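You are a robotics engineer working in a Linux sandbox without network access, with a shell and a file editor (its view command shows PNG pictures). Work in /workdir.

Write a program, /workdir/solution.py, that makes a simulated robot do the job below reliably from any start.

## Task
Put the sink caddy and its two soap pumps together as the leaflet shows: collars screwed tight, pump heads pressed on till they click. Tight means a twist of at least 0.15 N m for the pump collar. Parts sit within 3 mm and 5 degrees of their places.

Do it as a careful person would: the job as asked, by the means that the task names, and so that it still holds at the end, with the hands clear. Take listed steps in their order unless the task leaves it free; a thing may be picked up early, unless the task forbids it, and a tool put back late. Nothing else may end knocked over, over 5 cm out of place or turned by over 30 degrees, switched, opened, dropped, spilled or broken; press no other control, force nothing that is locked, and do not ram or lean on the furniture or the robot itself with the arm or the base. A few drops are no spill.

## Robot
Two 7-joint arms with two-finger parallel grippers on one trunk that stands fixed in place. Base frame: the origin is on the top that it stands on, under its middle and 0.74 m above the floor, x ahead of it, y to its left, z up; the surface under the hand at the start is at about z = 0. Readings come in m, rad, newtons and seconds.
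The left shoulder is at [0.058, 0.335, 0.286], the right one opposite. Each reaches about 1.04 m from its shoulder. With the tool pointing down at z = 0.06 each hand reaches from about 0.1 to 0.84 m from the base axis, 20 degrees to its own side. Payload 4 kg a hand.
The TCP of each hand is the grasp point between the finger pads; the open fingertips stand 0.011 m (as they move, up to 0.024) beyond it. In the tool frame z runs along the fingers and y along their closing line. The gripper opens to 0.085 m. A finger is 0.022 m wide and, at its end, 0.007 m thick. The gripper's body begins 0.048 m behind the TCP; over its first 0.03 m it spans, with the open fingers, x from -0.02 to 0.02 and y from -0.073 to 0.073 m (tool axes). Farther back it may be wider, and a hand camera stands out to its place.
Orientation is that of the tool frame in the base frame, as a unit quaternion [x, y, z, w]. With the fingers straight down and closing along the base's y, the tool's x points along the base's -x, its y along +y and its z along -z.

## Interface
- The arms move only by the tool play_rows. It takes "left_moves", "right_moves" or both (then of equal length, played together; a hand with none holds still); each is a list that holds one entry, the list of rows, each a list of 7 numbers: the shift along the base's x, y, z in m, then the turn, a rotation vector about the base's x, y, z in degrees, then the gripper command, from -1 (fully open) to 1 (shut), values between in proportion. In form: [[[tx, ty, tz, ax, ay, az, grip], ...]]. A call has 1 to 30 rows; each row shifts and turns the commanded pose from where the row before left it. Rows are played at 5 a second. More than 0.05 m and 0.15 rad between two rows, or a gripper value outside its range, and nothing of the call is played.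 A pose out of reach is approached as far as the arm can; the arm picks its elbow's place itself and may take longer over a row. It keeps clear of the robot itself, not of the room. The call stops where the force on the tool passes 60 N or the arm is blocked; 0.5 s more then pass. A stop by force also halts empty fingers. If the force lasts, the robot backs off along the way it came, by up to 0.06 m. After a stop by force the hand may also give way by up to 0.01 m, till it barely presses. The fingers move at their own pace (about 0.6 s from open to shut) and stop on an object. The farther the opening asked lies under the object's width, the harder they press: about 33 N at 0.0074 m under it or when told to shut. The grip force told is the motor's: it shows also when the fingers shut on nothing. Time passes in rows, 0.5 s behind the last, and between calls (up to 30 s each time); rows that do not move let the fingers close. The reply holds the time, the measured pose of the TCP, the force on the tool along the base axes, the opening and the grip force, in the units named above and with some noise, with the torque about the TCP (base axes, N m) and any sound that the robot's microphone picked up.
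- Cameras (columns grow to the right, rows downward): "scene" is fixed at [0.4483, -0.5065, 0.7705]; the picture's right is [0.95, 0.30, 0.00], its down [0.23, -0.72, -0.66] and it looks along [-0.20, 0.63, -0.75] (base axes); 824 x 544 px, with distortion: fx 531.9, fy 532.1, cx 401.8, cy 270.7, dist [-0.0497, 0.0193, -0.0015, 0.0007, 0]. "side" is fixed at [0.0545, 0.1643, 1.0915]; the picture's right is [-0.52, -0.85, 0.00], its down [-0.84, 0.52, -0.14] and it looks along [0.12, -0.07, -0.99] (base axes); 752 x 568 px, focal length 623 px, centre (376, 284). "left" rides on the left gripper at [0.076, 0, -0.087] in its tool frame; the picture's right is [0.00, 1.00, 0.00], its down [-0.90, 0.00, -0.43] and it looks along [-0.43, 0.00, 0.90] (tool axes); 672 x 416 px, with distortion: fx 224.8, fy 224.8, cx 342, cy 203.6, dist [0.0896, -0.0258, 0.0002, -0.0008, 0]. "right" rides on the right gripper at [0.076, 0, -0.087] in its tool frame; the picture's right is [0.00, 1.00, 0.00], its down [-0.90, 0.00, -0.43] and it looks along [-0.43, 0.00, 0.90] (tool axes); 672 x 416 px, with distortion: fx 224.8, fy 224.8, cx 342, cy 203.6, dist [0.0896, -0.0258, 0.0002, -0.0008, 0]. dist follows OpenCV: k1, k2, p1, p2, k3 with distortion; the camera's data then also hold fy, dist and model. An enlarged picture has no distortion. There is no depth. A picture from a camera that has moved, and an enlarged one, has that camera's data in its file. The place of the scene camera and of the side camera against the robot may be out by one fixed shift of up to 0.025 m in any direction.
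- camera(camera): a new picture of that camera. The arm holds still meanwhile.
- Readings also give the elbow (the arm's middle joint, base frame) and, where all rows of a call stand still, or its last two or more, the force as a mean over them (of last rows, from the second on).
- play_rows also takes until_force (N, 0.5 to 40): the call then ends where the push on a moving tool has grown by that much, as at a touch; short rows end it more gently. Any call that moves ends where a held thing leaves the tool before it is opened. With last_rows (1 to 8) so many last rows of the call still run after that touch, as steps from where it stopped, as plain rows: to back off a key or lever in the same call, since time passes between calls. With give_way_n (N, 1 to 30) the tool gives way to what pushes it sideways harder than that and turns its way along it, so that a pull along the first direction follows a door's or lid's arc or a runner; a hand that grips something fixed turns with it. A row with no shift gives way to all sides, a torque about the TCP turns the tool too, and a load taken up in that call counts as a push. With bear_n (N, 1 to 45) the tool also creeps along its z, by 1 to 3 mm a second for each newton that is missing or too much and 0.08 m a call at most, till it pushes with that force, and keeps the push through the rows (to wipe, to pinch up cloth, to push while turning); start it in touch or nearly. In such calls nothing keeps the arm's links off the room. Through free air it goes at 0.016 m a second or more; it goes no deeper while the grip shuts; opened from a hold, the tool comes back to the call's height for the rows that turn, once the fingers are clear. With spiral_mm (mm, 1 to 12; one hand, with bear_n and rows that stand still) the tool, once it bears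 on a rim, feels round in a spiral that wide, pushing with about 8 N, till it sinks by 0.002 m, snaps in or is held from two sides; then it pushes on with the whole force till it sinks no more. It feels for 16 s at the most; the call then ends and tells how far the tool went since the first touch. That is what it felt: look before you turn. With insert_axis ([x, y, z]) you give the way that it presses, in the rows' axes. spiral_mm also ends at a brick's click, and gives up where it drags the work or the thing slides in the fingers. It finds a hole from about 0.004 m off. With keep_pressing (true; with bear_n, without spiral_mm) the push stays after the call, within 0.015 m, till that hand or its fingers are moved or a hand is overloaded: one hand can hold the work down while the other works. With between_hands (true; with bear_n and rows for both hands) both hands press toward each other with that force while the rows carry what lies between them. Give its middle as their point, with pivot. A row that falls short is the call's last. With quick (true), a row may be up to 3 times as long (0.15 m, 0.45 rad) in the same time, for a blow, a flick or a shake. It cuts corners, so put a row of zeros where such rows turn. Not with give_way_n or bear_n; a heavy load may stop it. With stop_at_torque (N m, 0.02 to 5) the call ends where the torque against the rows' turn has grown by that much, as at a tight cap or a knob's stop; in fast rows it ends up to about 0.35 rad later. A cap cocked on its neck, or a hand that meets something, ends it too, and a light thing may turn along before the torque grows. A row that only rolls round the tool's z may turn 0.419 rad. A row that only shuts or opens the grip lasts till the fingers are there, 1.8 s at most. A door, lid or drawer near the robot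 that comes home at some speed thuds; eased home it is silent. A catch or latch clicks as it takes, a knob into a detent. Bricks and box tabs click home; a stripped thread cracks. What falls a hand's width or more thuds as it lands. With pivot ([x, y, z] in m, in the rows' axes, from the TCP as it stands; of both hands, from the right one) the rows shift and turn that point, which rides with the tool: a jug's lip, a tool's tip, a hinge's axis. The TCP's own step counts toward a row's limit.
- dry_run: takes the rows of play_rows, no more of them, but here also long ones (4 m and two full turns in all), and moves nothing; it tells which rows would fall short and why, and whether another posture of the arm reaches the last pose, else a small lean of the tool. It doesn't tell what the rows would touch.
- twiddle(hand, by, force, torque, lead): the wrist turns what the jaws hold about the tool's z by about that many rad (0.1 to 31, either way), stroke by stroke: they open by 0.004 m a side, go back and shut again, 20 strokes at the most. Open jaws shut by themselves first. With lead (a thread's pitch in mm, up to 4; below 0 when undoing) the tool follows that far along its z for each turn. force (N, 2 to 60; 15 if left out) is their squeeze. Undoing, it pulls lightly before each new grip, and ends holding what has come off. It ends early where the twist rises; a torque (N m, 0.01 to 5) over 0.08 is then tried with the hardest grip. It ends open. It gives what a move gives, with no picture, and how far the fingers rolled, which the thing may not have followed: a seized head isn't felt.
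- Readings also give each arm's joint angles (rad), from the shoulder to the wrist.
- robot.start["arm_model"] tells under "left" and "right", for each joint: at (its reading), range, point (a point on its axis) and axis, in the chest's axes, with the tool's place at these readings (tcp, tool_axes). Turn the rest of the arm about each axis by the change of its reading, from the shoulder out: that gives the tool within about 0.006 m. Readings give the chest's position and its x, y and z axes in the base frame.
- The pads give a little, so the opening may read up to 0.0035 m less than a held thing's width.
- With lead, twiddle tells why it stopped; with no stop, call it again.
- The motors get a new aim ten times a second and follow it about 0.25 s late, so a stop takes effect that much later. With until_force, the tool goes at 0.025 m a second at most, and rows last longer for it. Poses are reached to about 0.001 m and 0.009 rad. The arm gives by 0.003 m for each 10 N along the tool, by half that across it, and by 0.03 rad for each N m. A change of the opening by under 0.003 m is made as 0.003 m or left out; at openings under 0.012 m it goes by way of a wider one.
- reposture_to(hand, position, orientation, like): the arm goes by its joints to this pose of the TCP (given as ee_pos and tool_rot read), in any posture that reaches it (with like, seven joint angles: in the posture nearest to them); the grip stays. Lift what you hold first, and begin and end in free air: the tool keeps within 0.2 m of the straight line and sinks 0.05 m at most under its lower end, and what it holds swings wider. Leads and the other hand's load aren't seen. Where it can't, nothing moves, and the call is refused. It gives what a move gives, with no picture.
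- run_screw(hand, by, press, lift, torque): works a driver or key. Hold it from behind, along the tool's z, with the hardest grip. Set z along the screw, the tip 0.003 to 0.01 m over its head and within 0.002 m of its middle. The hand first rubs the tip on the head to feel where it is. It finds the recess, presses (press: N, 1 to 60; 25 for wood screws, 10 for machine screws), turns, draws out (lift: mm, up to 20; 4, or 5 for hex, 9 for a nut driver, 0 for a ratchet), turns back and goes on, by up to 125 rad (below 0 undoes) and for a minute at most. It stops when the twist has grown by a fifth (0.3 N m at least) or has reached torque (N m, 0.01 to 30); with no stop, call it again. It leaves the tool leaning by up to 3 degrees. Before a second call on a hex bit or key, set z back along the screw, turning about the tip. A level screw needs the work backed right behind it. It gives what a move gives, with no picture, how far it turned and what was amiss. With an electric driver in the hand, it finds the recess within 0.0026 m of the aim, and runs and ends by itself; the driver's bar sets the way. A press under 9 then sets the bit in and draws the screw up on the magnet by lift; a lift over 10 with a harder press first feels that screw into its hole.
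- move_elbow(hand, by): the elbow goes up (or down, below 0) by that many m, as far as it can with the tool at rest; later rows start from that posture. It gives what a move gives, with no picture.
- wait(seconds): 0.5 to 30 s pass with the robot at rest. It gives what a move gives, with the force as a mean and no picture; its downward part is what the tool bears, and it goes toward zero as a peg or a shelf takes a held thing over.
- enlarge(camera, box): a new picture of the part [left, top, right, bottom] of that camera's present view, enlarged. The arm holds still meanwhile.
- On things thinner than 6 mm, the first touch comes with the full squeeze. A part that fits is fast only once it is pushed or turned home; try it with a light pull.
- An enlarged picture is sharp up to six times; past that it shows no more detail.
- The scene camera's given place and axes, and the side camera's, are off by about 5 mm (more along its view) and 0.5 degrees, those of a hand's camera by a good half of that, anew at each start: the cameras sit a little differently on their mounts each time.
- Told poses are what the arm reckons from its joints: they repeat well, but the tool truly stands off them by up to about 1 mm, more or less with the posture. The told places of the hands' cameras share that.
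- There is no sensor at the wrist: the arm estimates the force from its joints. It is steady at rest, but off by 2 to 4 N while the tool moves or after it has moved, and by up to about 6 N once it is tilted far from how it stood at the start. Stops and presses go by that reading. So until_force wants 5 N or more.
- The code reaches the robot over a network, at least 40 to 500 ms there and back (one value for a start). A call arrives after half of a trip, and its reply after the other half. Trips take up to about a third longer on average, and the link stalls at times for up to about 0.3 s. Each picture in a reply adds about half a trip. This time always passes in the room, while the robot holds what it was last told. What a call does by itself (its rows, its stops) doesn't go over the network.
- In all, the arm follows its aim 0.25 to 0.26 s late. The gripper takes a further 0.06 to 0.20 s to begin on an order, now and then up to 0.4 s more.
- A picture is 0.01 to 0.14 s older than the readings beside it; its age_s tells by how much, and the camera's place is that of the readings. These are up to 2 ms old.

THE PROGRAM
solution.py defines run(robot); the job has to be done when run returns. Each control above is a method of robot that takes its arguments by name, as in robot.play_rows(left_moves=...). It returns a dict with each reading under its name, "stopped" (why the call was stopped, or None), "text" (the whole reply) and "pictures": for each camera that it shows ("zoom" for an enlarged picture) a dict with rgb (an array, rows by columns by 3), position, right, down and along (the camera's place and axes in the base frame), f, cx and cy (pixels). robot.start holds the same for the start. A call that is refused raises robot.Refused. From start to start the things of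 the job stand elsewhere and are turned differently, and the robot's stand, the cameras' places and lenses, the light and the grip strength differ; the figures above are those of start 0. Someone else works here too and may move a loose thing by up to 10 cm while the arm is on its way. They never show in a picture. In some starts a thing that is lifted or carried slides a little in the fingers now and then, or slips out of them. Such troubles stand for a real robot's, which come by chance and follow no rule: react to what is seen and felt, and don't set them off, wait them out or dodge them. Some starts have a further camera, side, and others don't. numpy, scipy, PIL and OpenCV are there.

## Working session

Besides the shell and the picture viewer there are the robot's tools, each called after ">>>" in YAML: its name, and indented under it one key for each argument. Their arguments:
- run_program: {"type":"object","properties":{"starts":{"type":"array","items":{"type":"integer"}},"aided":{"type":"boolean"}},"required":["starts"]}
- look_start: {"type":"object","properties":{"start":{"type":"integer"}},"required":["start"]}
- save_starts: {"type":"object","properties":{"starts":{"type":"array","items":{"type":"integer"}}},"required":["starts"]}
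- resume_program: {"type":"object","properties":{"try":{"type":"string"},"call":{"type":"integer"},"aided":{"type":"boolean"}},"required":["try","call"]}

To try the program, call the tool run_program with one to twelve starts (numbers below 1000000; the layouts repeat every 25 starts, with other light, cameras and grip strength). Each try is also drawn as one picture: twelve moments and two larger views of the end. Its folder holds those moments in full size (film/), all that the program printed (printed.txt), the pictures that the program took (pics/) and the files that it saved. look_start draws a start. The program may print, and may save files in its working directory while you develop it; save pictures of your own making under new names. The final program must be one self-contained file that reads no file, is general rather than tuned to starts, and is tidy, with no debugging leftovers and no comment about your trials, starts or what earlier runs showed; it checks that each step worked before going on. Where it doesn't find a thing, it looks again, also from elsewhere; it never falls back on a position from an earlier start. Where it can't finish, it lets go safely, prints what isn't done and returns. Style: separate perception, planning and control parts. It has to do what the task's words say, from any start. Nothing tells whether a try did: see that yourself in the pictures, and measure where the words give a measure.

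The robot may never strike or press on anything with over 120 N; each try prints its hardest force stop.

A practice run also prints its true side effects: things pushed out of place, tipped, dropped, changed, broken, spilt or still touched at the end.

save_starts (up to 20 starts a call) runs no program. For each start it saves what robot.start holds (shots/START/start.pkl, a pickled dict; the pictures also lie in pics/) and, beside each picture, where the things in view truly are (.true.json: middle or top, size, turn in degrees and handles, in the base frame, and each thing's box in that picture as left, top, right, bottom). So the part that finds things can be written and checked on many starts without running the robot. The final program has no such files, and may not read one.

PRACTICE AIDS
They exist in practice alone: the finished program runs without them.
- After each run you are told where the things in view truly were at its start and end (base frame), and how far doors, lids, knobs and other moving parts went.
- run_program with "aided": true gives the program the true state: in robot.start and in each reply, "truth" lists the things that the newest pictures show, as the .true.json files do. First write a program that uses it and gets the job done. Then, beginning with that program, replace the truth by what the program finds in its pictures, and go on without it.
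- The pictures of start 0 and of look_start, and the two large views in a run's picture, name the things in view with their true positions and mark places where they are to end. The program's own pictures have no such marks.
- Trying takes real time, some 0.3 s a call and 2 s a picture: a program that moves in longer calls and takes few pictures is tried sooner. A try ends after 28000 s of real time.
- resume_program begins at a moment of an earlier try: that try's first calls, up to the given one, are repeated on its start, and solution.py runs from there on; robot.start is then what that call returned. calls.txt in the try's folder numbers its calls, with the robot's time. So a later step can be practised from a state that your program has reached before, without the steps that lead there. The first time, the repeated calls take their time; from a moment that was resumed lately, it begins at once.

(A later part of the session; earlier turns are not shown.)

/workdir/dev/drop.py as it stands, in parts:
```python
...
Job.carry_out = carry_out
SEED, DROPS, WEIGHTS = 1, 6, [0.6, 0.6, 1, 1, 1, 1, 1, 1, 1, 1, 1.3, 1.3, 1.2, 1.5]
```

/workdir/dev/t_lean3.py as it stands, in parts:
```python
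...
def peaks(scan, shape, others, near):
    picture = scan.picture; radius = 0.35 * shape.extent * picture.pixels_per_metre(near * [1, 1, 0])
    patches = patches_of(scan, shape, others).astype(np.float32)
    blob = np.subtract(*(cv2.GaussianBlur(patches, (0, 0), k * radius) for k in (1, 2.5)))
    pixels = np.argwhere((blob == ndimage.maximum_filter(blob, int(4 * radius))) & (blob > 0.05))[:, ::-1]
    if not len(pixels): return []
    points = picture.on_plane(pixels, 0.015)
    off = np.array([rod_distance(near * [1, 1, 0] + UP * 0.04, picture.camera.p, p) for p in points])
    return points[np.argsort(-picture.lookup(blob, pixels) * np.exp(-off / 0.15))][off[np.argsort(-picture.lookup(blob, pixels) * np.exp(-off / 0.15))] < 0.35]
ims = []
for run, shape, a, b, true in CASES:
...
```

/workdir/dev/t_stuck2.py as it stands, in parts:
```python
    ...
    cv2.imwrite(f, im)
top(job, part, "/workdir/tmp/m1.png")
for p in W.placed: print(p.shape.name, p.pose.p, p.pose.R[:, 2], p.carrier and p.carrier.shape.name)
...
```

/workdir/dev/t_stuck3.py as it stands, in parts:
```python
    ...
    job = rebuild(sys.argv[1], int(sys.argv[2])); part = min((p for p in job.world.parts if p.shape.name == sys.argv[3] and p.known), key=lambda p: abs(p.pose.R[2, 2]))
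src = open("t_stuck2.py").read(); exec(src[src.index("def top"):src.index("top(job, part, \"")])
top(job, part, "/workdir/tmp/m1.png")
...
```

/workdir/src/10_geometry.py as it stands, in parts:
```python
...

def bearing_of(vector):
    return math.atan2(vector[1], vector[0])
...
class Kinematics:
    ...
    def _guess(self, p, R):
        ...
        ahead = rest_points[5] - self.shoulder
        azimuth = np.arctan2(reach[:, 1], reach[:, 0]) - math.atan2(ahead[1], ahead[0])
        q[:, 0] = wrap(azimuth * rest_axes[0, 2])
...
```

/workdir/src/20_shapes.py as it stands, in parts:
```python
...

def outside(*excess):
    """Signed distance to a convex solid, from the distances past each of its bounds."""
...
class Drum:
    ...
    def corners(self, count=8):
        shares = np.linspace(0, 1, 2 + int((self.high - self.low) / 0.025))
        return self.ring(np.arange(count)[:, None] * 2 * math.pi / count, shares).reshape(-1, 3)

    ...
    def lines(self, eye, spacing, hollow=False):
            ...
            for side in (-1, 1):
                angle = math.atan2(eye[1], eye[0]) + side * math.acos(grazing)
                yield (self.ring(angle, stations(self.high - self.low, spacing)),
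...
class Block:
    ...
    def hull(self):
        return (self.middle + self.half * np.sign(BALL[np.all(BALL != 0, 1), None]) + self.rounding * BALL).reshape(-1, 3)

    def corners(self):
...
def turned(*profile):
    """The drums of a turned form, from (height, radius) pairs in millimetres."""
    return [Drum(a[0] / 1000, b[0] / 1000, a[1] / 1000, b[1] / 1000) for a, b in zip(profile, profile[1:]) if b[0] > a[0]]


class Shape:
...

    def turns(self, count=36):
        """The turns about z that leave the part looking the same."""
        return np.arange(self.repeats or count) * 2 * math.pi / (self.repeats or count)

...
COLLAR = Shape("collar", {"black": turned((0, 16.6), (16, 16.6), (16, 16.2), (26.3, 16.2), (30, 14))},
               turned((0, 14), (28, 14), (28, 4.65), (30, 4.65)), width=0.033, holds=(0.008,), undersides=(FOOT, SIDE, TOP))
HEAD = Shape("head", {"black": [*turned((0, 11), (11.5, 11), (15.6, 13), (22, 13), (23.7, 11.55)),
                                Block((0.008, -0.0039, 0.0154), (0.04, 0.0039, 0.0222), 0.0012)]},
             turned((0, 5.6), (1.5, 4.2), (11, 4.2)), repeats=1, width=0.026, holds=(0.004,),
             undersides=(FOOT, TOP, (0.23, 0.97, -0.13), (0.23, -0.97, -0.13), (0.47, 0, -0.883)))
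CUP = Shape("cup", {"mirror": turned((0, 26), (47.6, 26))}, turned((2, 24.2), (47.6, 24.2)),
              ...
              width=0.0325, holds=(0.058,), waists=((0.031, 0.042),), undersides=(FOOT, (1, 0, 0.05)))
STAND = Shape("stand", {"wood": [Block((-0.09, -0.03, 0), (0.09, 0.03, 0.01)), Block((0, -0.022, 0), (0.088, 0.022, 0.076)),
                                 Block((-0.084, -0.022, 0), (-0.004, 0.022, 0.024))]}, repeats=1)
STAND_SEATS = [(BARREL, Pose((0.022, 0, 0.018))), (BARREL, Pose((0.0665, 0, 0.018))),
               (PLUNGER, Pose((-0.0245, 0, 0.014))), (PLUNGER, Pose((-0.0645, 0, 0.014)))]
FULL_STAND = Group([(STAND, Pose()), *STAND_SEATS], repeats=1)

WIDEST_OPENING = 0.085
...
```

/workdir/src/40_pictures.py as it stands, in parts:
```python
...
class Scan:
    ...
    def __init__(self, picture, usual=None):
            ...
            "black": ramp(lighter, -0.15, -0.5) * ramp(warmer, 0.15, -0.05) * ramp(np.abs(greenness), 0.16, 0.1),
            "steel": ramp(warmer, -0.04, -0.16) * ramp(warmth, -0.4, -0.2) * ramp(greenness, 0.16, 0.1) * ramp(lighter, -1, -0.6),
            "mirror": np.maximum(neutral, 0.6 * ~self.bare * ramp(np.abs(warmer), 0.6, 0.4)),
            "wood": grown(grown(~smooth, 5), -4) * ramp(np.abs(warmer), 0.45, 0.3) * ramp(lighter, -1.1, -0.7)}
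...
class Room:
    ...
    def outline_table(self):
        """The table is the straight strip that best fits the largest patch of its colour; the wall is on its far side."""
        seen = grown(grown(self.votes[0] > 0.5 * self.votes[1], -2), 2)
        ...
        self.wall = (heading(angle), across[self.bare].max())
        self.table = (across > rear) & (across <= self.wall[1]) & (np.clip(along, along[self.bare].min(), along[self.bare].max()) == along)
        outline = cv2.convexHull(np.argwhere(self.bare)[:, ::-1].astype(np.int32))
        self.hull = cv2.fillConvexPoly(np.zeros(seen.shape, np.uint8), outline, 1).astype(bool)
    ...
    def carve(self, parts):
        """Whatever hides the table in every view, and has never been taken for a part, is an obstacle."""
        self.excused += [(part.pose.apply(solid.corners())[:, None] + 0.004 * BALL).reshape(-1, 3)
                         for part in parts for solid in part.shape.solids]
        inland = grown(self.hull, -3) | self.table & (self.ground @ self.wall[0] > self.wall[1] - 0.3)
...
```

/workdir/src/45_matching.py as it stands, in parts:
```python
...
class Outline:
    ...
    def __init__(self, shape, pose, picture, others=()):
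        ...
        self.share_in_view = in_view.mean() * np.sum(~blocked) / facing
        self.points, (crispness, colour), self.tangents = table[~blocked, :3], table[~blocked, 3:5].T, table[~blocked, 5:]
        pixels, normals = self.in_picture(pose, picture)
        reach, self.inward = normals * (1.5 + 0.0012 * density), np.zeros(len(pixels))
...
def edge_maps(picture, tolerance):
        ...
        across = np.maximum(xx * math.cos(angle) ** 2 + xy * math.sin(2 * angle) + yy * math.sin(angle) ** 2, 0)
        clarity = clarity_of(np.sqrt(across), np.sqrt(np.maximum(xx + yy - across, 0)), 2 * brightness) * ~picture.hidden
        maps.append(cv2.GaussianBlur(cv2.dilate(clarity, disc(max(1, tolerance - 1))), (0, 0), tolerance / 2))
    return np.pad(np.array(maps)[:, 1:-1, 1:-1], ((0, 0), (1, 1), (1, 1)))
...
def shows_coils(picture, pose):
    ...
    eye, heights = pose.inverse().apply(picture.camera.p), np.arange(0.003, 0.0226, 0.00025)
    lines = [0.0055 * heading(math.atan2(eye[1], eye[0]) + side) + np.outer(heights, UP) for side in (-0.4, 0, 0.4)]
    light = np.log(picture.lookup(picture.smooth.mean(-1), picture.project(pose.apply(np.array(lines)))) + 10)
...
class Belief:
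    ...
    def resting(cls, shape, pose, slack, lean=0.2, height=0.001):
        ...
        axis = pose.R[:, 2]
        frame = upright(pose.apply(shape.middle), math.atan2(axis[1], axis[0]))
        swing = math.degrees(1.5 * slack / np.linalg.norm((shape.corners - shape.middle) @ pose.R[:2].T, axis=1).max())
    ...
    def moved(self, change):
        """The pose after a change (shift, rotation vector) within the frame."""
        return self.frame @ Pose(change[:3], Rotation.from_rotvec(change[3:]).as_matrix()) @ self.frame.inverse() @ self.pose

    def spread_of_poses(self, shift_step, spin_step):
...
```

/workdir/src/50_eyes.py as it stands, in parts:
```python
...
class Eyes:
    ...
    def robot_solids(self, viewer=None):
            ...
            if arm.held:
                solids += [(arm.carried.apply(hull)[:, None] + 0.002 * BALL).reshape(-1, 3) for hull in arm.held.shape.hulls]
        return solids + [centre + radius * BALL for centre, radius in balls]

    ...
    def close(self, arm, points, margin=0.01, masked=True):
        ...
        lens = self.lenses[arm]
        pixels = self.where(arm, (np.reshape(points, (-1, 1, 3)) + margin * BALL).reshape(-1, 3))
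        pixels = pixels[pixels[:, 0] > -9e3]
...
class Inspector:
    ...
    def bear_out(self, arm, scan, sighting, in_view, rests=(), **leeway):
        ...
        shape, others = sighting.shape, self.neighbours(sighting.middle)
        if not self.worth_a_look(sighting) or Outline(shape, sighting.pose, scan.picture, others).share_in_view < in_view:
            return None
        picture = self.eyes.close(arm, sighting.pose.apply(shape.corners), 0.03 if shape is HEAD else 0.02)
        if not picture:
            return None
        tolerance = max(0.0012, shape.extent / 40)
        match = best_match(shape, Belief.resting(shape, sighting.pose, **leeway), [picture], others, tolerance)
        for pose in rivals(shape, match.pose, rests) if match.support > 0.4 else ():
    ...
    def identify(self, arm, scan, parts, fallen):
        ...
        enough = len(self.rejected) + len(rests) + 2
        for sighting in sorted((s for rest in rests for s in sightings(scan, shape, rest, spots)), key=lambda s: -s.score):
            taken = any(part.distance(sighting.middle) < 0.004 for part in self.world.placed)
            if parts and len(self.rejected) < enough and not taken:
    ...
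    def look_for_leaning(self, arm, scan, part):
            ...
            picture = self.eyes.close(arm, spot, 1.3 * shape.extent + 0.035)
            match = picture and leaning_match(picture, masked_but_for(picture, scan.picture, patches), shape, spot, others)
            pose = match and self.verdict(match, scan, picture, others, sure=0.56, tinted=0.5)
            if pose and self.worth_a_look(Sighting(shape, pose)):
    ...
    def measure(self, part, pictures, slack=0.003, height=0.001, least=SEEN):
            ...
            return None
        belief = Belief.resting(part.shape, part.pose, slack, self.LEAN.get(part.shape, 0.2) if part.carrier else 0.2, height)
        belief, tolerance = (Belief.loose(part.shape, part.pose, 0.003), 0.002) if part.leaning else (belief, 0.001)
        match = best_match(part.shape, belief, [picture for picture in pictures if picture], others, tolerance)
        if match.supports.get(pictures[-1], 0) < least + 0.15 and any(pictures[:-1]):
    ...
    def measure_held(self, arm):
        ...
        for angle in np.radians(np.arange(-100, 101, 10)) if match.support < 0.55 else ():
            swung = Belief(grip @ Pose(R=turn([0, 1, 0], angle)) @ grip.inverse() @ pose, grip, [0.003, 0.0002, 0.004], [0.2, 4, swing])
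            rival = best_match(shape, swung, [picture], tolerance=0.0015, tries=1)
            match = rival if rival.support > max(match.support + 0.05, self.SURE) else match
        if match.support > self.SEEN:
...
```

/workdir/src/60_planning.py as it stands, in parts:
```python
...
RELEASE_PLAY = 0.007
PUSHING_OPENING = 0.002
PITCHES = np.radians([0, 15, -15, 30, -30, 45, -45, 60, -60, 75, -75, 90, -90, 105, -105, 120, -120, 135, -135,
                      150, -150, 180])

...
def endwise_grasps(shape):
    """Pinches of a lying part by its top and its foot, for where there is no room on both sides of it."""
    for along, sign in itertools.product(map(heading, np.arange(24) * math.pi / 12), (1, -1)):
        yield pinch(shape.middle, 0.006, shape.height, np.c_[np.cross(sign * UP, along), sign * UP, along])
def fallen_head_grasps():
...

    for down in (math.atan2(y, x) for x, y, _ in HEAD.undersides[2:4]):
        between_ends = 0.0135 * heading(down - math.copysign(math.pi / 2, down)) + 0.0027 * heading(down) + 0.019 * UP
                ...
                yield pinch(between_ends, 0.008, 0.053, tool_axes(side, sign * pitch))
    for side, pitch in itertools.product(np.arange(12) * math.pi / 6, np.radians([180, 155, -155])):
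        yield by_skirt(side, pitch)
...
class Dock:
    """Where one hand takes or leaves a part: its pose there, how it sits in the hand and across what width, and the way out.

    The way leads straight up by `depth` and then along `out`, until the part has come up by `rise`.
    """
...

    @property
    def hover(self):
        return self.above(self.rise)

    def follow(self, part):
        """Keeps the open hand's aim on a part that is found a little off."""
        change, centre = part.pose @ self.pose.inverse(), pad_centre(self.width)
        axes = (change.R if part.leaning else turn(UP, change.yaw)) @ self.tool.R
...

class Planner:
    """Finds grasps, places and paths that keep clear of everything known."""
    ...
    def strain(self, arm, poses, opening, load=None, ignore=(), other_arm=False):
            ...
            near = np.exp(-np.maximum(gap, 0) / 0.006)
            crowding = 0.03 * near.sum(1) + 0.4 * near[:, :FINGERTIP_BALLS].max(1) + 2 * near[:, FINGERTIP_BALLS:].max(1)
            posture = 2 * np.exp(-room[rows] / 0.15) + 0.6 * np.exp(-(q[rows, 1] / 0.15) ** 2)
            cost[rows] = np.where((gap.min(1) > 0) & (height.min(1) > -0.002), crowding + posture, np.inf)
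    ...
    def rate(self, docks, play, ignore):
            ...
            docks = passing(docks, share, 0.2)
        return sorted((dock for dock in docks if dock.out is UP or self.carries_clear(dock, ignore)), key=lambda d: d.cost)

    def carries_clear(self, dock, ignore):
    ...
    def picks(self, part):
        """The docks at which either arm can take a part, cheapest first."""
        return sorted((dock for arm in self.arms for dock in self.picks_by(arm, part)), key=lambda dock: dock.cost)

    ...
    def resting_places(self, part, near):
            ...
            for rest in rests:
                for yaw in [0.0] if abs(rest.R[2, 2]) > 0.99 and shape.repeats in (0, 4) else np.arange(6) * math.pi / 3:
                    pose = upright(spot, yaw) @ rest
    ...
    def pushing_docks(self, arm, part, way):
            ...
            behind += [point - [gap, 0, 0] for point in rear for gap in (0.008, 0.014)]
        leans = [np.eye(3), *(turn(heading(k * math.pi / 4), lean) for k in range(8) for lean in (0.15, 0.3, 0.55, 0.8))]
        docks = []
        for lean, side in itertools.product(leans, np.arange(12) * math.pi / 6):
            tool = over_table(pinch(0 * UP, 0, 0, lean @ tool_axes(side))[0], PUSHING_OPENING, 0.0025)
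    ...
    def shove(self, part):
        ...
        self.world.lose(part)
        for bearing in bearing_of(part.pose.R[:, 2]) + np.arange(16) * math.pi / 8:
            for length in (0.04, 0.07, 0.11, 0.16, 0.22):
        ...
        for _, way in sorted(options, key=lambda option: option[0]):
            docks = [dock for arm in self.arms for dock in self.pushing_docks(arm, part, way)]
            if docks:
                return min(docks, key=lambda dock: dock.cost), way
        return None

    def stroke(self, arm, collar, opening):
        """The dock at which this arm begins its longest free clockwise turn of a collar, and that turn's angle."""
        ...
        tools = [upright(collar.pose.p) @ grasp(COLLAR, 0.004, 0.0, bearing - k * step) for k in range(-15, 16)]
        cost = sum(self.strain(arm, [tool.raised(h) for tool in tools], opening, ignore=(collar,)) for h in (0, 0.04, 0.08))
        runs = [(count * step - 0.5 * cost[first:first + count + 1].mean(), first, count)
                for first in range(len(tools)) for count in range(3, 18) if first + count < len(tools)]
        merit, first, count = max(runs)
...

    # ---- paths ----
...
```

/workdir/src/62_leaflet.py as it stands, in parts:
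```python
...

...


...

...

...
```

```bash
cd /workdir; cp -r src tmp/src_pre_tidy; cd dev; python3 - <<'E'
from ed import sub
sub("20", '''        return (self.middle + self.half * np.sign(BALL[np.all(BALL != 0, 1), None]) + self.rounding * BALL).reshape(-1, 3)
''', '''        cores = self.middle + self.half * np.array(list(itertools.product((-1, 1), repeat=3)))
        return (cores[:, None] + self.rounding * BALL).reshape(-1, 3)
''')
sub("20", '''    return [Drum(a[0] / 1000, b[0] / 1000, a[1] / 1000, b[1] / 1000) for a, b in zip(profile, profile[1:]) if b[0] > a[0]]
''', '''    profile = np.array(profile) / 1000
    return [Drum(low, high, radius, top) for (low, radius), (high, top) in zip(profile, profile[1:]) if high > low]
''')
sub("20", '''(30, 4.65)), width=0.033, holds=(0.008,), undersides=(FOOT, SIDE, TOP))''', '''(30, 4.65)), width=0.033, holds=(0.008,),
               undersides=(FOOT, SIDE, TOP))''')
sub("20", '''Block((-0.09, -0.03, 0), (0.09, 0.03, 0.01)), Block((0, -0.022, 0), (0.088, 0.022, 0.076)),''', '''Block((-0.09, -0.03, 0), (0.09, 0.03, 0.01)),
                                 Block((0, -0.022, 0), (0.088, 0.022, 0.076)),''')
sub("20", '''FULL_STAND = Group([(STAND, Pose()), *STAND_SEATS], repeats=1)
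''', '')
sub("40", '''            "steel": ramp(warmer, -0.04, -0.16) * ramp(warmth, -0.4, -0.2) * ramp(greenness, 0.16, 0.1) * ramp(lighter, -1, -0.6),
''', '''            "steel": (ramp(warmer, -0.04, -0.16) * ramp(warmth, -0.4, -0.2) * ramp(greenness, 0.16, 0.1)
                      * ramp(lighter, -1, -0.6)),
''')
sub("40", '''"""The table is the straight strip that best fits the largest patch of its colour; the wall is on its far side."""''', '''"""The table is the straight strip that best fits the largest patch of its colour, with the wall behind it."""''')
sub("40", '''        self.table = (across > rear) & (across <= self.wall[1]) & (np.clip(along, along[self.bare].min(), along[self.bare].max()) == along)
''', '''        between_ends = (along >= along[self.bare].min()) & (along <= along[self.bare].max())
        self.table = (across > rear) & (across <= self.wall[1]) & between_ends
''')
sub("45", '''        self.points, (crispness, colour), self.tangents = table[~blocked, :3], table[~blocked, 3:5].T, table[~blocked, 5:]
''', '''        table = table[~blocked]
        self.points, crispness, colour, self.tangents = table[:, :3], table[:, 3], table[:, 4], table[:, 5:]
''')
sub("45", '''        clarity = clarity_of(np.sqrt(across), np.sqrt(np.maximum(xx + yy - across, 0)), 2 * brightness) * ~picture.hidden
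''', '''        along = np.maximum(xx + yy - across, 0)
        clarity = clarity_of(np.sqrt(across), np.sqrt(along), 2 * brightness) * ~picture.hidden
''')
sub("45", '''        return self.frame @ Pose(change[:3], Rotation.from_rotvec(change[3:]).as_matrix()) @ self.frame.inverse() @ self.pose
''', '''        motion = Pose(change[:3], Rotation.from_rotvec(change[3:]).as_matrix())
        return self.frame @ motion @ self.frame.inverse() @ self.pose
''')
sub("45", "heading(math.atan2(eye[1], eye[0]) + side)", "heading(bearing_of(eye) + side)")
sub("45", "math.atan2(axis[1], axis[0])", "bearing_of(axis)")
sub("20", "math.atan2(eye[1], eye[0])", "bearing_of(eye)")
sub("10", "math.atan2(ahead[1], ahead[0])", "bearing_of(ahead)")
sub("60", "for down in (math.atan2(y, x) for x, y, _ in HEAD.undersides[2:4]):", "for down in map(bearing_of, HEAD_FLANKS):")
sub("20", "undersides=(FOOT, TOP, (0.23, 0.97, -0.13), (0.23, -0.97, -0.13), (0.47, 0, -0.883)))", "undersides=(FOOT, TOP, *HEAD_FLANKS, (0.47, 0, -0.883)))")
sub("20", '''HEAD = Shape("head"''', '''HEAD_FLANKS = ((0.23, 0.97, -0.13), (0.23, -0.97, -0.13))
HEAD = Shape("head"''')
sub("47", '''    inside = grown(picture.silhouette(shape, pose) & picture.covered_by([pose.apply(match.lines.points)]), -1) & ~picture.hidden
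''', '''    in_view = picture.covered_by([pose.apply(match.lines.points)])
    inside = grown(picture.silhouette(shape, pose) & in_view, -1) & ~picture.hidden
''')
sub("47", '''    flesh = {colour: rest.apply(points) for colour, points in sorted(shape.flesh.items(), key=lambda item: item[0] == "wood")}
    for colour, points in flesh.items():
        inmost = min(points, key=lambda point: math.hypot(*point[:2]))
        pixels = 1 + int(math.hypot(*inmost[:2]) * scan.picture.focal[0] / (scan.picture.camera.p[2] - inmost[2]))
        spots = spots[scan.picture.lookup(grown(scan.shades[colour] > 0.4, pixels), scan.picture.project(spots + UP * inmost[2]))]
    footprint = rest.apply(shape.corners) * [1, 1, 0]
    around = np.array([footprint[np.argmax(footprint @ heading(a))] + 0.01 * heading(a) for a in np.arange(12) * math.pi / 6])
''', '''    picture = scan.picture
    flesh = {colour: rest.apply(shape.flesh[colour]) for colour in sorted(shape.flesh, key="wood".__eq__)}
    for colour, points in flesh.items():
        inmost = min(points, key=lambda point: math.hypot(*point[:2]))
        pixels = 1 + int(math.hypot(*inmost[:2]) * picture.focal[0] / (picture.camera.p[2] - inmost[2]))
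        spots = spots[picture.lookup(grown(scan.shades[colour] > 0.4, pixels), picture.project(spots + UP * inmost[2]))]
    footprint = rest.apply(shape.corners) * [1, 1, 0]
    around = np.array([footprint[np.argmax(footprint @ out)] + 0.01 * out for out in map(heading, circle(12))])
''')
sub("47", '''key="wood".__eq__''', '''key=lambda name: name == "wood"''')
sub("47", '''    return np.any([scan.shades[colour] > 0.4 for colour in set(shape.colours)], 0) & ~grown(theirs, 2) & ~scan.picture.hidden
''', '''    tinted = np.any([scan.shades[colour] > 0.4 for colour in set(shape.colours)], 0)
    return tinted & ~grown(theirs, 2) & ~scan.picture.hidden
''')
sub("47", '''    masked = copy.copy(picture)
    masked.hidden = picture.hidden | ~wide.lookup(grown(patches, 2), wide.project(picture.on_plane(grid))).reshape(grid.shape[:2])
''', '''    shown = wide.lookup(grown(patches, 2), wide.project(picture.on_plane(grid)))
    masked = copy.copy(picture)
    masked.hidden = picture.hidden | ~shown.reshape(grid.shape[:2])
''')
sub("47", '''"""The best fit, on the line of sight to a point, of a part that leans on something or lies on top of it; or None."""''', '''"""The best fit, on the line of sight to a point, of a part that leans or lies on something; or None."""''')
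sub("10", '''def bearing_of(vector):''', '''def circle(count):
    """So many angles at even steps round a full turn."""
    return np.arange(count) * 2 * math.pi / count


def bearing_of(vector):''')
sub("20", "self.ring(np.arange(count)[:, None] * 2 * math.pi / count, shares)", "self.ring(circle(count)[:, None], shares)")
sub("20", '''    def turns(self, count=36):
        """The turns about z that leave the part looking the same."""
        return np.arange(self.repeats or count) * 2 * math.pi / (self.repeats or count)''', '''    def turns(self):
        """The turns about z that leave the part looking the same."""
        return circle(self.repeats or 36)''')
sub("47", "for yaw in np.arange(12 if shape.repeats or abs(rest.R[2, 2]) < 0.99 else 1) * math.pi / 6:", "for yaw in circle(12 if shape.repeats or abs(rest.R[2, 2]) < 0.99 else 1):")
sub("47", "for yaw in np.arange(count) * 2 * math.pi / (count * max(repeats, 1)):", "for yaw in circle(count) / max(repeats, 1):")
sub("47", "for azimuth in np.arange(count) * 2 * math.pi / (count * max(shape.repeats, 1)):", "for azimuth in circle(count) / max(shape.repeats, 1):")
sub("47", "turn(toward, np.arange(36) * math.pi / 18)", "turn(toward, circle(36))")
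sub("50", '''                solids += [(arm.carried.apply(hull)[:, None] + 0.002 * BALL).reshape(-1, 3) for hull in arm.held.shape.hulls]
''', '''                solids += [padded(arm.carried.apply(hull), 0.002) for hull in arm.held.shape.hulls]
''')
sub("50", "self.where(arm, (np.reshape(points, (-1, 1, 3)) + margin * BALL).reshape(-1, 3))", "self.where(arm, padded(points, margin))")
sub("50", "[centre + radius * BALL for centre, radius in balls]", "[padded(centre, radius) for centre, radius in balls]")
sub("40", '''        self.excused += [(part.pose.apply(solid.corners())[:, None] + 0.004 * BALL).reshape(-1, 3)
''', '''        self.excused += [padded(part.pose.apply(solid.corners()), 0.004)
''')
sub("20", '''        cores = self.middle + self.half * np.array(list(itertools.product((-1, 1), repeat=3)))
        return (cores[:, None] + self.rounding * BALL).reshape(-1, 3)
''', '''        return padded(self.middle + self.half * list(itertools.product((-1, 1), repeat=3)), self.rounding)
''')
sub("20", '''def outside(*excess):''', '''def padded(points, margin):
    """Points all around these ones, at this distance."""
    return (np.reshape(points, (-1, 1, 3)) + margin * BALL).reshape(-1, 3)


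def outside(*excess):''')
sub("50", '''        if not self.worth_a_look(sighting) or Outline(shape, sighting.pose, scan.picture, others).share_in_view < in_view:
            return None
''', '''        if not self.worth_a_look(sighting):
            return None
        if Outline(shape, sighting.pose, scan.picture, others).share_in_view < in_view:
            return None
''')
sub("50", '''        for sighting in sorted((s for rest in rests for s in sightings(scan, shape, rest, spots)), key=lambda s: -s.score):
''', '''        found = [sighting for rest in rests for sighting in sightings(scan, shape, rest, spots)]
        for sighting in sorted(found, key=lambda sighting: -sighting.score):
''')
sub("50", '''            match = picture and leaning_match(picture, masked_but_for(picture, scan.picture, patches), shape, spot, others)
''', '''            if not picture:
                continue
            match = leaning_match(picture, masked_but_for(picture, scan.picture, patches), shape, spot, others)
''')
sub("50", '''        belief = Belief.resting(part.shape, part.pose, slack, self.LEAN.get(part.shape, 0.2) if part.carrier else 0.2, height)
        belief, tolerance = (Belief.loose(part.shape, part.pose, 0.003), 0.002) if part.leaning else (belief, 0.001)
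''', '''        if part.leaning:
            belief, tolerance = Belief.loose(part.shape, part.pose, 0.003), 0.002
        else:
            lean = self.LEAN.get(part.shape, 0.2) if part.carrier else 0.2
            belief, tolerance = Belief.resting(part.shape, part.pose, slack, lean, height), 0.001
''')
sub("50", '''            swung = Belief(grip @ Pose(R=turn([0, 1, 0], angle)) @ grip.inverse() @ pose, grip, [0.003, 0.0002, 0.004], [0.2, 4, swing])
            rival = best_match(shape, swung, [picture], tolerance=0.0015, tries=1)
''', '''            swung = grip @ Pose(R=turn([0, 1, 0], angle)) @ grip.inverse() @ pose
            belief = Belief(swung, grip, [0.003, 0.0002, 0.004], [0.2, 4, swing])
            rival = best_match(shape, belief, [picture], tolerance=0.0015, tries=1)
''')
sub("60", '''    """Where one hand takes or leaves a part: its pose there, how it sits in the hand and across what width, and the way out.

    The way leads straight up''', '''    """Where one hand takes or leaves a part: its pose there, and how it sits in the hand and across what width.

    The way out leads straight up''')
sub("60", '''            crowding = 0.03 * near.sum(1) + 0.4 * near[:, :FINGERTIP_BALLS].max(1) + 2 * near[:, FINGERTIP_BALLS:].max(1)
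''', '''            tips, rest = near[:, :FINGERTIP_BALLS], near[:, FINGERTIP_BALLS:]
            crowding = 0.03 * near.sum(1) + 0.4 * tips.max(1) + 2 * rest.max(1)
''')
sub("60", '''        return sorted((dock for dock in docks if dock.out is UP or self.carries_clear(dock, ignore)), key=lambda d: d.cost)
''', '''        return cheapest_first(dock for dock in docks if dock.out is UP or self.carries_clear(dock, ignore))
''')
sub("60", '''sorted((dock for arm in self.arms for dock in self.picks_by(arm, part)), key=lambda dock: dock.cost)''', '''cheapest_first(dock for arm in self.arms for dock in self.picks_by(arm, part))''')
sub("60", '''            docks = [dock for arm in self.arms for dock in self.pushing_docks(arm, part, way)]
            if docks:
                return min(docks, key=lambda dock: dock.cost), way
''', '''            docks = cheapest_first(dock for arm in self.arms for dock in self.pushing_docks(arm, part, way))
            if docks:
                return docks[0], way
''')
sub("60", '''class Planner:''', '''def cheapest_first(docks):
    return sorted(docks, key=lambda dock: dock.cost)


class Planner:''')
sub("60", "for yaw in [0.0] if abs(rest.R[2, 2]) > 0.99 and shape.repeats in (0, 4) else np.arange(6) * math.pi / 3:", "for yaw in circle(1 if abs(rest.R[2, 2]) > 0.99 and shape.repeats in (0, 4) else 6):")
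sub("60", "*(turn(heading(k * math.pi / 4), lean) for k in range(8) for lean in (0.15, 0.3, 0.55, 0.8))]", "*(turn(heading(a), lean) for a in circle(8) for lean in (0.15, 0.3, 0.55, 0.8))]")
sub("60", "itertools.product(leans, np.arange(12) * math.pi / 6)", "itertools.product(leans, circle(12))")
sub("60", "map(heading, np.arange(24) * math.pi / 12)", "map(heading, circle(24))")
sub("60", "itertools.product(np.arange(12) * math.pi / 6, np.radians", "itertools.product(circle(12), np.radians")
sub("60", "+ np.arange(16) * math.pi / 8:", "+ circle(16):")
sub("60", '''        cost = sum(self.strain(arm, [tool.raised(h) for tool in tools], opening, ignore=(collar,)) for h in (0, 0.04, 0.08))
''', '''        cost = sum(self.strain(arm, [tool.raised(height) for tool in tools], SCREWING_OPENING, ignore=(collar,))
                   for height in (0, 0.04, 0.08))
''')
sub("60", "def stroke(self, arm, collar, opening):", "def stroke(self, arm, collar):")
sub("62", "planner.stroke(arm, collar, SCREWING_OPENING)", "planner.stroke(arm, collar)")
sub("73", "self.planner.stroke(arm, collar, SCREWING_OPENING)", "self.planner.stroke(arm, collar)")
sub("62", "SCREWING_OPENING = 0.05\n\n\n", "")
sub("60", "PUSHING_OPENING = 0.002\n", "PUSHING_OPENING = 0.002\nSCREWING_OPENING = 0.05\n")
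sub("60", '''        return Dock(arm, COLLAR, collar.pose, tools[first].inverse() @ collar.pose, COLLAR.width, 0.025, 3 - merit), count * step
''', '''        in_hand = tools[first].inverse() @ collar.pose
        return Dock(arm, COLLAR, collar.pose, in_hand, COLLAR.width, 0.025, 3 - merit), count * step
''')
sub("60", '''        cost = self.strain(arm, poses, WIDEST_OPENING, arm.load) + [abs(b - 1.3) - 4 * r + 0.1 * abs(s) for b, r, s in options]
''', '''        cost = self.strain(arm, poses, WIDEST_OPENING, arm.load)
        cost += [abs(bearing - 1.3) - 4 * reach + 0.1 * abs(side) for bearing, reach, side in options]
''')
sub("62", '''                costs.append(min(self.screwing_cost(planner, arm, pose @ Pose((step.along, 0, 0.109))) for arm in self.arms))
''', '''                neck = pose @ Pose((step.along, 0, 0.109))
                costs.append(min(self.screwing_cost(planner, arm, neck) for arm in self.arms))
''')
sub("62", '''        return min(((self.cost(pose), pose) for pose in (self.caddy.pose, self.caddy.pose.spun(math.pi))), key=lambda x: x[0])
''', '''        poses = [self.caddy.pose, self.caddy.pose.spun(math.pi)]
        return min(((self.cost(pose), pose) for pose in poses), key=lambda choice: choice[0])
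''')
sub("62", '''"""Free poses for the caddy, the more promising first: roomy, well within reach and the table, and not far away."""''', '''"""Free poses for the caddy, the more promising first: roomy, well within reach and the table, and near."""''')
sub("62", '''        reach = np.min([np.abs(np.linalg.norm((room.ground - s)[..., :2], axis=-1) - 0.42) for s in self.world.shoulders], 0)
''', '''        reach = np.min([np.abs(np.linalg.norm((room.ground - shoulder)[..., :2], axis=-1) - 0.42)
                        for shoulder in self.world.shoulders], 0)
''')
sub("62", '''            places = places[np.linalg.norm(places[:, :3] - best[:3], axis=1) + 0.1 * np.abs(wrap(places[:, 3] - best[3], math.pi)) > 0.05]
''', '''            askew = np.abs(wrap(places[:, 3] - best[3], math.pi))
            places = places[np.linalg.norm(places[:, :3] - best[:3], axis=1) + 0.1 * askew > 0.05]
''')
sub("65", '''            gain = worth[shown].sum()
            if index not in self.used and gain > least and off_table[index] < (0.02 if pose.p @ room.wall[0] > 0.1 else 0.15):
''', '''            gain, overhang = worth[shown].sum(), 0.02 if pose.p @ room.wall[0] > 0.1 else 0.15
            if index not in self.used and gain > least and off_table[index] < overhang:
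''')
sub("70", '''                shares = np.interp(np.linspace(0, effort[-1], math.ceil(effort[-1]) + 2)[1:], effort, np.linspace(0, 1, 40))
''', '''                marks = np.linspace(0, effort[-1], math.ceil(effort[-1]) + 2)[1:]
                shares = np.interp(marks, effort, np.linspace(0, 1, 40))
''')
sub("70", '''                effort = np.r_[0, np.cumsum(np.maximum(np.linalg.norm(np.diff(p, axis=0), axis=1) / 0.04, spin / 0.13))]
''', '''                shift = np.linalg.norm(np.diff(p, axis=0), axis=1)
                effort = np.r_[0, np.cumsum(np.maximum(shift / 0.04, spin / 0.13))]
''')
sub("75", '''        if self.lost:
            raise Trouble("not found: " + ", ".join(part.shape.name for part in self.lost))
        while self.look_from_elsewhere(ramp(self.survey.distance_from(self.world.parts), 0.28, 0.14), 2, STANDING, least=12):
            pass
        self.world.room.carve(self.world.placed)
''', '''        if not self.world.placed:
            raise Trouble("none of the parts is to be seen")
        around_parts = ramp(self.survey.distance_from(self.world.placed), 0.28, 0.14)
        while self.look_from_elsewhere(around_parts, 2, STANDING, least=12):
            pass
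        self.world.room.carve(self.world.placed)
''')
sub("75", '''"""Looks for lost parts in rounds, each with its reach, the looks wanted at each spot and its number of views."""''', '''"""Looks for lost parts in rounds, each a reach, the looks wanted at each spot and a number of views."""''')
sub("75", '''        for spring, step in itertools.product(self.lost, self.steps):
            if spring.shape is step.shape is SPRING and not step.part and math.dist(step.seat.p[:2], spring.pose.p[:2]) < 0.02:
                self.world.settle(spring, step.home, step.carrier)
        if self.lost:
''', '''        self.presume_springs_seated()
        if self.lost:
''')
sub("75", '''    # ---- the steps ----
''', '''    def presume_springs_seated(self):
        """A spring that was lost right over its barrel and is nowhere to be seen has dropped in. The plunger tells."""
        for step in self.steps:
            if step.shape is SPRING and step.guide.part and not step.part:
                for part in self.lost:
                    if part.shape is SPRING and math.dist(step.seat.p[:2], part.pose.p[:2]) < 0.02:
                        self.world.settle(part, step.home, step.carrier)

    # ---- the steps ----
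''')
sub("75", '''raise Stuck("not found again: "''', '''raise Stuck("not found: "''')
sub("75", '''            part, (pick, _) = min(((part, self.planner.best_pick(part, step.berth)) for part in parts), key=lambda x: x[1][1])
            if pick:
''', '''            choices = [(part, *self.planner.best_pick(part, step.berth)) for part in parts]
            part, pick, _ = min(choices, key=lambda choice: choice[2])
            if pick:
''')
sub("75", '''            elif not any(self.clear_around(p) or self.push_clear(p) or self.clear_around(p, anyway=True) for p in parts):
''', '''            elif not any(map(self.make_room, parts)):
''')
sub("75", '''    def spares(self, step):''', '''    def make_room(self, part):
        return self.clear_around(part) or self.push_clear(part) or self.clear_around(part, anyway=True)

    def spares(self, step):''')
sub("75", '''        if len(self.world.family(self.caddy)) == 1 and not (self.site and math.dist(self.site.p, self.caddy.pose.p) < 0.01
                                                            and self.site.R[:, 0] @ self.caddy.pose.R[:, 0] > 0.99):
            self.place_caddy()
''', '''        if len(self.world.family(self.caddy)) == 1 and not self.caddy_is_on_site:
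            self.place_caddy()
''')
sub("75", '''    # ---- looking ----
''', '''    @property
    def caddy_is_on_site(self):
        site, pose = self.site, self.caddy.pose
        return site and math.dist(site.p, pose.p) < 0.01 and site.R[:, 0] @ pose.R[:, 0] > 0.99

    # ---- looking ----
''')
E
cd ..; awk 'length > 120 {print FILENAME":"FNR": "$0}' src/*.py | cut -c5-; grep -n "FULL_STAND\|stroke\|\.turns(" dev/*.py | head; cat dev/trace.py | head -130
```

```text
dev/rw.py:20:        d, a = pl.stroke(arm, collar, 0.05); print(arm.side, d.cost, a)
dev/tr.py:6:SHAPES = {s.name: s for s in NAMES.values()}; SHAPES.update({"stand": STAND, "full stand": FULL_STAND})

import json, os, pickle, re, traceback
def png(a): return cv2.imencode(".png", a, [cv2.IMWRITE_PNG_COMPRESSION, 1])[1]
def pp(P): return (P.p, P.R)
class Tracer:
    def __init__(s, robot):
        s._r = robot; s.start = robot.start; s.Refused = robot.Refused; s.truth = robot.start.get("truth", []); s.t = robot.start["t"]; s.calls = 0; s.n = 0; s.last = robot.start
        os.makedirs("rec", exist_ok=True)
    def __getattr__(s, name):
        f = getattr(s._r, name)
        def g(**k):
            t0 = s.t; before = s.last
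            try: r = f(**k)
            except s.Refused as e: log("   REFUSED", name, str(e)[:200]); raise
            s.calls += 1; s.t = r.get("t", s.t)
            if "truth" in r and r.get("pictures"): s.truth = r["truth"]
            if "left_ee_pos" in r:
                s.last = r
                for d in ("left", "right"):
                    w0, w1 = before[d + "_gripper_width"], r[d + "_gripper_width"]
                    if w1 < 0.004 < w0: log("   SHUT", d, name, w0, w1, np.array(before[d + "_ee_pos"]), np.array(r[d + "_ee_pos"]), r[d + "_ft_force"], r["text"].split("\n")[0][:150])
            heard = [l for l in r["text"].split("\n") if "heard" in l]
            if heard: log("   HEARD", heard)
            if name == "reposture_to":
                key = k["hand"] + "_joint angles"; dq = np.abs(np.subtract(r[key], before[key])).max(); extra = s.t - t0 - 1.25 - 2.8 * dq
                if np.abs(np.subtract(r[key], k["like"])).max() > 0.3: log("   reposture dq %.2f extra %.1f off-like %.2f" % (dq, extra, np.abs(np.subtract(r[key], k["like"])).max()))
            if name == "twiddle": log("   twiddle by %.2f rolled %s stopped %s" % (k["by"], r.get("fingers rolled"), r["stopped"]), np.array(r[k["hand"] + "_ee_pos"]))
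            elif r.get("stopped"):
                side = "left" if "left_moves" in k else "right"
                log("   stopped:", r["stopped"][:90], {a: b for a, b in k.items() if "moves" not in a}, np.array(r.get(side + "_ee_pos")), "F", r.get(side + "_ft_force"))
            return r
        return g
T = None
_log = log
def log(*a): _log("%4d %5.0f" % (T.calls, T.t) if T else "", *a)
def print(*a): log("PRINT", *a); _print(*a)
def true_of(shape, p):
    ts = [t for t in T.truth if NAMES.get(t["name"]) is shape]
    return min(ts, key=lambda t: np.linalg.norm(t["centre"] - p)) if ts else None
def versus(shape, pose):
    t = true_of(shape, pose.apply(shape.middle))
    if not t: return ""
    if t.get("tilt", 0) > 20: return "true tilt %s centre err %s" % (t["tilt"], 1000 * (pose.apply(shape.middle) - t["centre"]))
    P = truth_pose(t); e = 1000 * (pose.apply(shape.middle) - P.apply(shape.middle))
    return "err %.1f %.1f %.1f yaw %.1f tilt %.1f/%s" % (*e, math.degrees(wrap(pose.yaw - P.yaw, 2 * math.pi / shape.repeats)) if shape.repeats else 0, math.degrees(pose.lean), t.get("tilt"))
def wrapped(cls, name):
    def deco(f):
        old = getattr(cls, name); setattr(cls, name, lambda *a, **k: f(old, *a, **k))
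    return deco
def keep(picture):
    if not hasattr(picture, "n"):
        picture.n = T.n; T.n += 1
        pickle.dump(dict(rgb=cv2.imencode(".jpg", picture.rgb, [cv2.IMWRITE_JPEG_QUALITY, 98, cv2.IMWRITE_JPEG_SAMPLING_FACTOR, cv2.IMWRITE_JPEG_SAMPLING_FACTOR_444])[1], hidden=png(picture.hidden.astype(np.uint8)), camera=pp(picture.camera), focal=picture.focal, centre=picture.centre,
                         distortion=picture.distortion, truth=T.truth, call=T.calls), open("rec/p%03d.pkl" % picture.n, "wb"))
    return picture.n
_best_match, MN = best_match, [0]
def best_match(shape, belief, pictures, others=(), *a, **k):
    m = _best_match(shape, belief, pictures, others, *a, **k); MN[0] += 1
    name = lambda sh: "full stand" if isinstance(sh, Group) else sh.name
    pickle.dump(dict(shape=name(shape), belief=(pp(belief.pose), pp(belief.frame), belief.spread), pictures=[keep(p) for p in pictures], others=[(name(o.shape), pp(o.pose)) for o in others], args=a,
                     pose=pp(m.pose), support=m.support, by=traceback.extract_stack()[-2].name), open("rec/m%03d.pkl" % MN[0], "wb"))
    log("   m%03d %s %s sup %s change %s %s" % (MN[0], traceback.extract_stack()[-2].name, shape.name, ["%.2f" % m.supports.get(p, 0) for p in pictures], " ".join("%.1f" % x for x in np.r_[m.change[:3] * 1000, np.degrees(m.change[3:])]), versus(shape, m.pose) if "outline" not in k else ""))
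    return m
@wrapped(Eyes, "scan")
def _(old, self, arm):
    s = old(self, arm); log("scan p%03d" % keep(s.picture), arm.side, arm.pose.p); return s
@wrapped(Handling, "enter")
def _(old, self, dock):
    log("dock", "put" if dock.arm.held else "get", dock.shape.name, dock.arm.side, dock.pose.p, "tilt %.0f cost %.1f" % (math.degrees(math.acos(min(1, -dock.tool.R[2, 2]))) * np.sign(dock.tool.R[2, 0]), dock.cost)); return old(self, dock)
@wrapped(Arm, "follow")
def _(old, self, corners, goal):
    old(self, corners, goal); off = np.abs(self.joints - corners[-1]).max()
    if off > 0.4 or len(corners) > 2: log("   route", self.side, len(corners), "off %.2f" % off)
@wrapped(Handling, "grip")
def _(old, self, part):
    try: old(self, part)
    finally: log("   grip", part.shape.name, "%.4f" % self.dock.arm.opening)
@wrapped(Handling, "lower")
def _(old, self, *a, **k):
    h = old(self, *a, **k); log("   lower", a, k, "left %.1f" % (1000 * h)); return h
@wrapped(Job, "perform")
def _(old, self, step):
    log("STEP", step.name); return old(self, step)
@wrapped(Handling, "confirm")
def _(old, self, step):
    part = step.part
    try: old(self, step)
    finally: log("   confirm", step.name, 1000 * (part.middle - step.home.apply(part.shape.middle)), "yaw %.1f" % math.degrees(wrap(part.pose.yaw - step.home.yaw)))
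@wrapped(Room, "carve")
def _(old, r, parts):
    old(r, parts); pickle.dump(dict(room={a: b for a, b in r.__dict__.items() if a not in ("views",)}, parts=[(p.shape.name, pp(p.pose)) for p in parts]), open("rec/room%d.pkl" % T.calls, "wb")); im = np.dstack([r.table * 60, r.bare * 90, np.clip(r.heights * 700 + 60 * (r.heights > 0), 0, 255)]).astype(np.uint8)
    for p in parts:
        for c in np.rint((p.corners - r.ORIGIN) / r.CELL).astype(int): im[c[0], c[1]] = 255
    cv2.imwrite("room.png", cv2.resize(im[::-1, ::-1], None, fx=2, fy=2, interpolation=cv2.INTER_NEAREST)); log("carved", len(r.views), r.wall)
@wrapped(Site, "cost")
def _(old, self, pose):
    c = old(self, pose); log("   site", pose.p, "%.0f" % math.degrees(pose.yaw), "%.1f" % c); return c
@wrapped(Job, "carry_out")
def _(old, self):
    try: old(self)
    except Trouble: raise
    except Exception: log(traceback.format_exc()); _print("CRASH, see log"); raise
@wrapped(Arm, "play")
def _(old, self, rows, **k):
    r = old(self, rows, **k)
    if r == Arm.FELL_SHORT: log("   short", self.side, self.pose.p, self.joints, k)
    return r
_run = run
def run(robot):
    global T
    T = Tracer(robot)
    try: _run(T)
    except Exception: log(traceback.format_exc()); _print('CRASH, see log')
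    log("END")
    if "truth" in robot.start:
        for cam in ("scene", "left", "right"): T.camera(camera=cam); pickle.dump(T.truth, open("rec/end_%s.pkl" % cam, "wb"))
_leaning_match = leaning_match
def leaning_match(picture, masked, shape, point, others):
    import time; t0 = time.process_time(); m = _leaning_match(picture, masked, shape, point, others)
    log("   leaning p%03d masked p%03d %s at %s: %s (%.0f s)" % (keep(picture), keep(masked), shape.name, point, m and "sup %.2f %s %s" % (m.support, m.pose.apply(shape.middle), versus(shape, m.pose)), time.process_time() - t0))
    return m
@wrapped(Inspector, "verdict")
def _(old, self, match, scan, picture, others, **k):
    pose = old(self, match, scan, picture, others, **k)
    if match.support > 0.45 and (not pose or pose is not match.pose): log("   verdict", match.shape.name, "sup %.2f tint %.2f" % (match.support, tinted_share(scan, match)), "upended" if pose else "REJECTED")
    return pose
```

```bash
cd /workdir/dev; export OMP_NUM_THREADS=1; python3 - <<'E'
from ed import sub
sub("dev/tr.py", '"full stand": FULL_STAND', '"full stand": Group([(STAND, Pose()), *STAND_SEATS], repeats=1)')
sub("dev/trace.py", '''    log("STEP", step.name); return''', '''    import resource; log("STEP", step.name, "rss %d MB" % (resource.getrusage(0).ru_maxrss // 1024)); return''')
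sub("dev/drop.py", "SEED, DROPS, WEIGHTS = 1,", "SEED, DROPS, WEIGHTS = 2,")
E
cat > unused.py <<'E'
import ast, glob, collections, re
src = "".join(open(f).read() for f in ["/workdir/src/00_head.py"] + sorted(glob.glob("/workdir/src/[1-7]*.py")))
tree = ast.parse(src); uses = collections.Counter()
for n in ast.walk(tree):
    if isinstance(n, ast.Name) and isinstance(n.ctx, ast.Load): uses[n.id] += 1
    if isinstance(n, ast.Attribute) and isinstance(n.ctx, ast.Load): uses[n.attr] += 1
import builtins
for n in ast.walk(tree):
    if isinstance(n, (ast.FunctionDef, ast.ClassDef)) and not uses[n.name] and not n.name.startswith("__"): print("unused def", n.name)
    if isinstance(n, ast.Attribute) and isinstance(n.ctx, ast.Store) and not uses[n.attr]: print("unused attr", n.attr)
    if isinstance(n, (ast.Import, ast.ImportFrom)):
        for a in n.names:
            if not uses[a.asname or a.name]: print("unused import", a.name)
    if isinstance(n, ast.FunctionDef):
        loads = {m.id for m in ast.walk(n) if isinstance(m, ast.Name) and isinstance(m.ctx, ast.Load)}
        for a in n.args.args:
            if a.arg not in loads and a.arg != "self": print("unused arg", n.name, a.arg)
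        for m in ast.walk(n):
            if isinstance(m, ast.Name) and isinstance(m.ctx, ast.Store) and m.id not in loads and m.id != "_": print("unused local", n.name, m.id)
for n in tree.body:
    if isinstance(n, ast.Assign):
        for m in ast.walk(n):
            if isinstance(m, ast.Name) and isinstance(m.ctx, ast.Store) and not uses[m.id]: print("unused const", m.id)
import symtable
G = {}; exec(src, G)
def walk(t):
    for s in t.get_symbols():
        if s.is_global() and s.is_referenced() and s.get_name() not in G and not hasattr(builtins, s.get_name()): print("UNDEFINED", t.get_name(), s.get_name())
    for c in t.get_children(): walk(c)
walk(symtable.symtable(src, "s", "exec"))
print(len(src.splitlines()), "lines")
E
python3 unused.py; cat ../tmp/tt2.txt ../tmp/tt3.txt | grep -v " pick [0-9]*s$" ; cat ../tmp/tt2.txt ../tmp/tt3.txt | wc -l;  cat ../tmp/tt2.txt ../tmp/tt3.txt | grep -c push
```

```text
unused def run
unused local _guess rest_R
unused arg __init__ shape
unused arg __init__ others
UNDEFINED top step
UNDEFINED top x
UNDEFINED top self
2925 lines
1:collar_side:1 caddy [ 0.145 -0.576] STUCK 2s
3:head_side:1 caddy [0.086 0.089] STUCK 8s
8:plunger:1 caddy [ 0.108 -0.05 ] STUCK 6s
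8:collar_top:1 robot [ 0.065 -0.029] STUCK 6s
8:cup_side:1 robot [ 0.088 -0.023] STUCK 3s
8:brush:1 caddy [ 0.086 -0.043] STUCK 3s
9:plunger:1 caddy [ 0.158 -0.211] STUCK 6s
9:collar_top:1 caddy [ 0.076 -0.084] STUCK 8s
45
13
```

```bash
cd /workdir/dev; export OMP_NUM_THREADS=1; cat > t_stuck4.py <<'E'
from rw import *
import t_tight
src = open("t_stuck2.py").read(); exec(src[src.index("def top"):src.index("top(job, part, \"")])
ims = []
for a in sys.argv[1:]:
    k, name, seed = a.split(":"); job, step, part, by = t_tight.case(int(k), name, int(seed))
    top(job, part, "/workdir/tmp/a.png"); im = cv2.resize(cv2.imread("/workdir/tmp/a.png"), (330, 330), interpolation=cv2.INTER_AREA); cv2.putText(im, a, (5, 20), 0, 0.6, (0, 0, 0), 2); ims.append(im)
ims += [0 * ims[0]] * (-len(ims) % 4)
cv2.imwrite("/workdir/tmp/m1.png", np.vstack([np.hstack(ims[i:i + 4]) for i in range(0, len(ims), 4)]))
E
python3 t_stuck4.py $(cat ../tmp/tt2.txt ../tmp/tt3.txt | grep STUCK | cut -d' ' -f1 | head -12)
```

```text
(no output)
```

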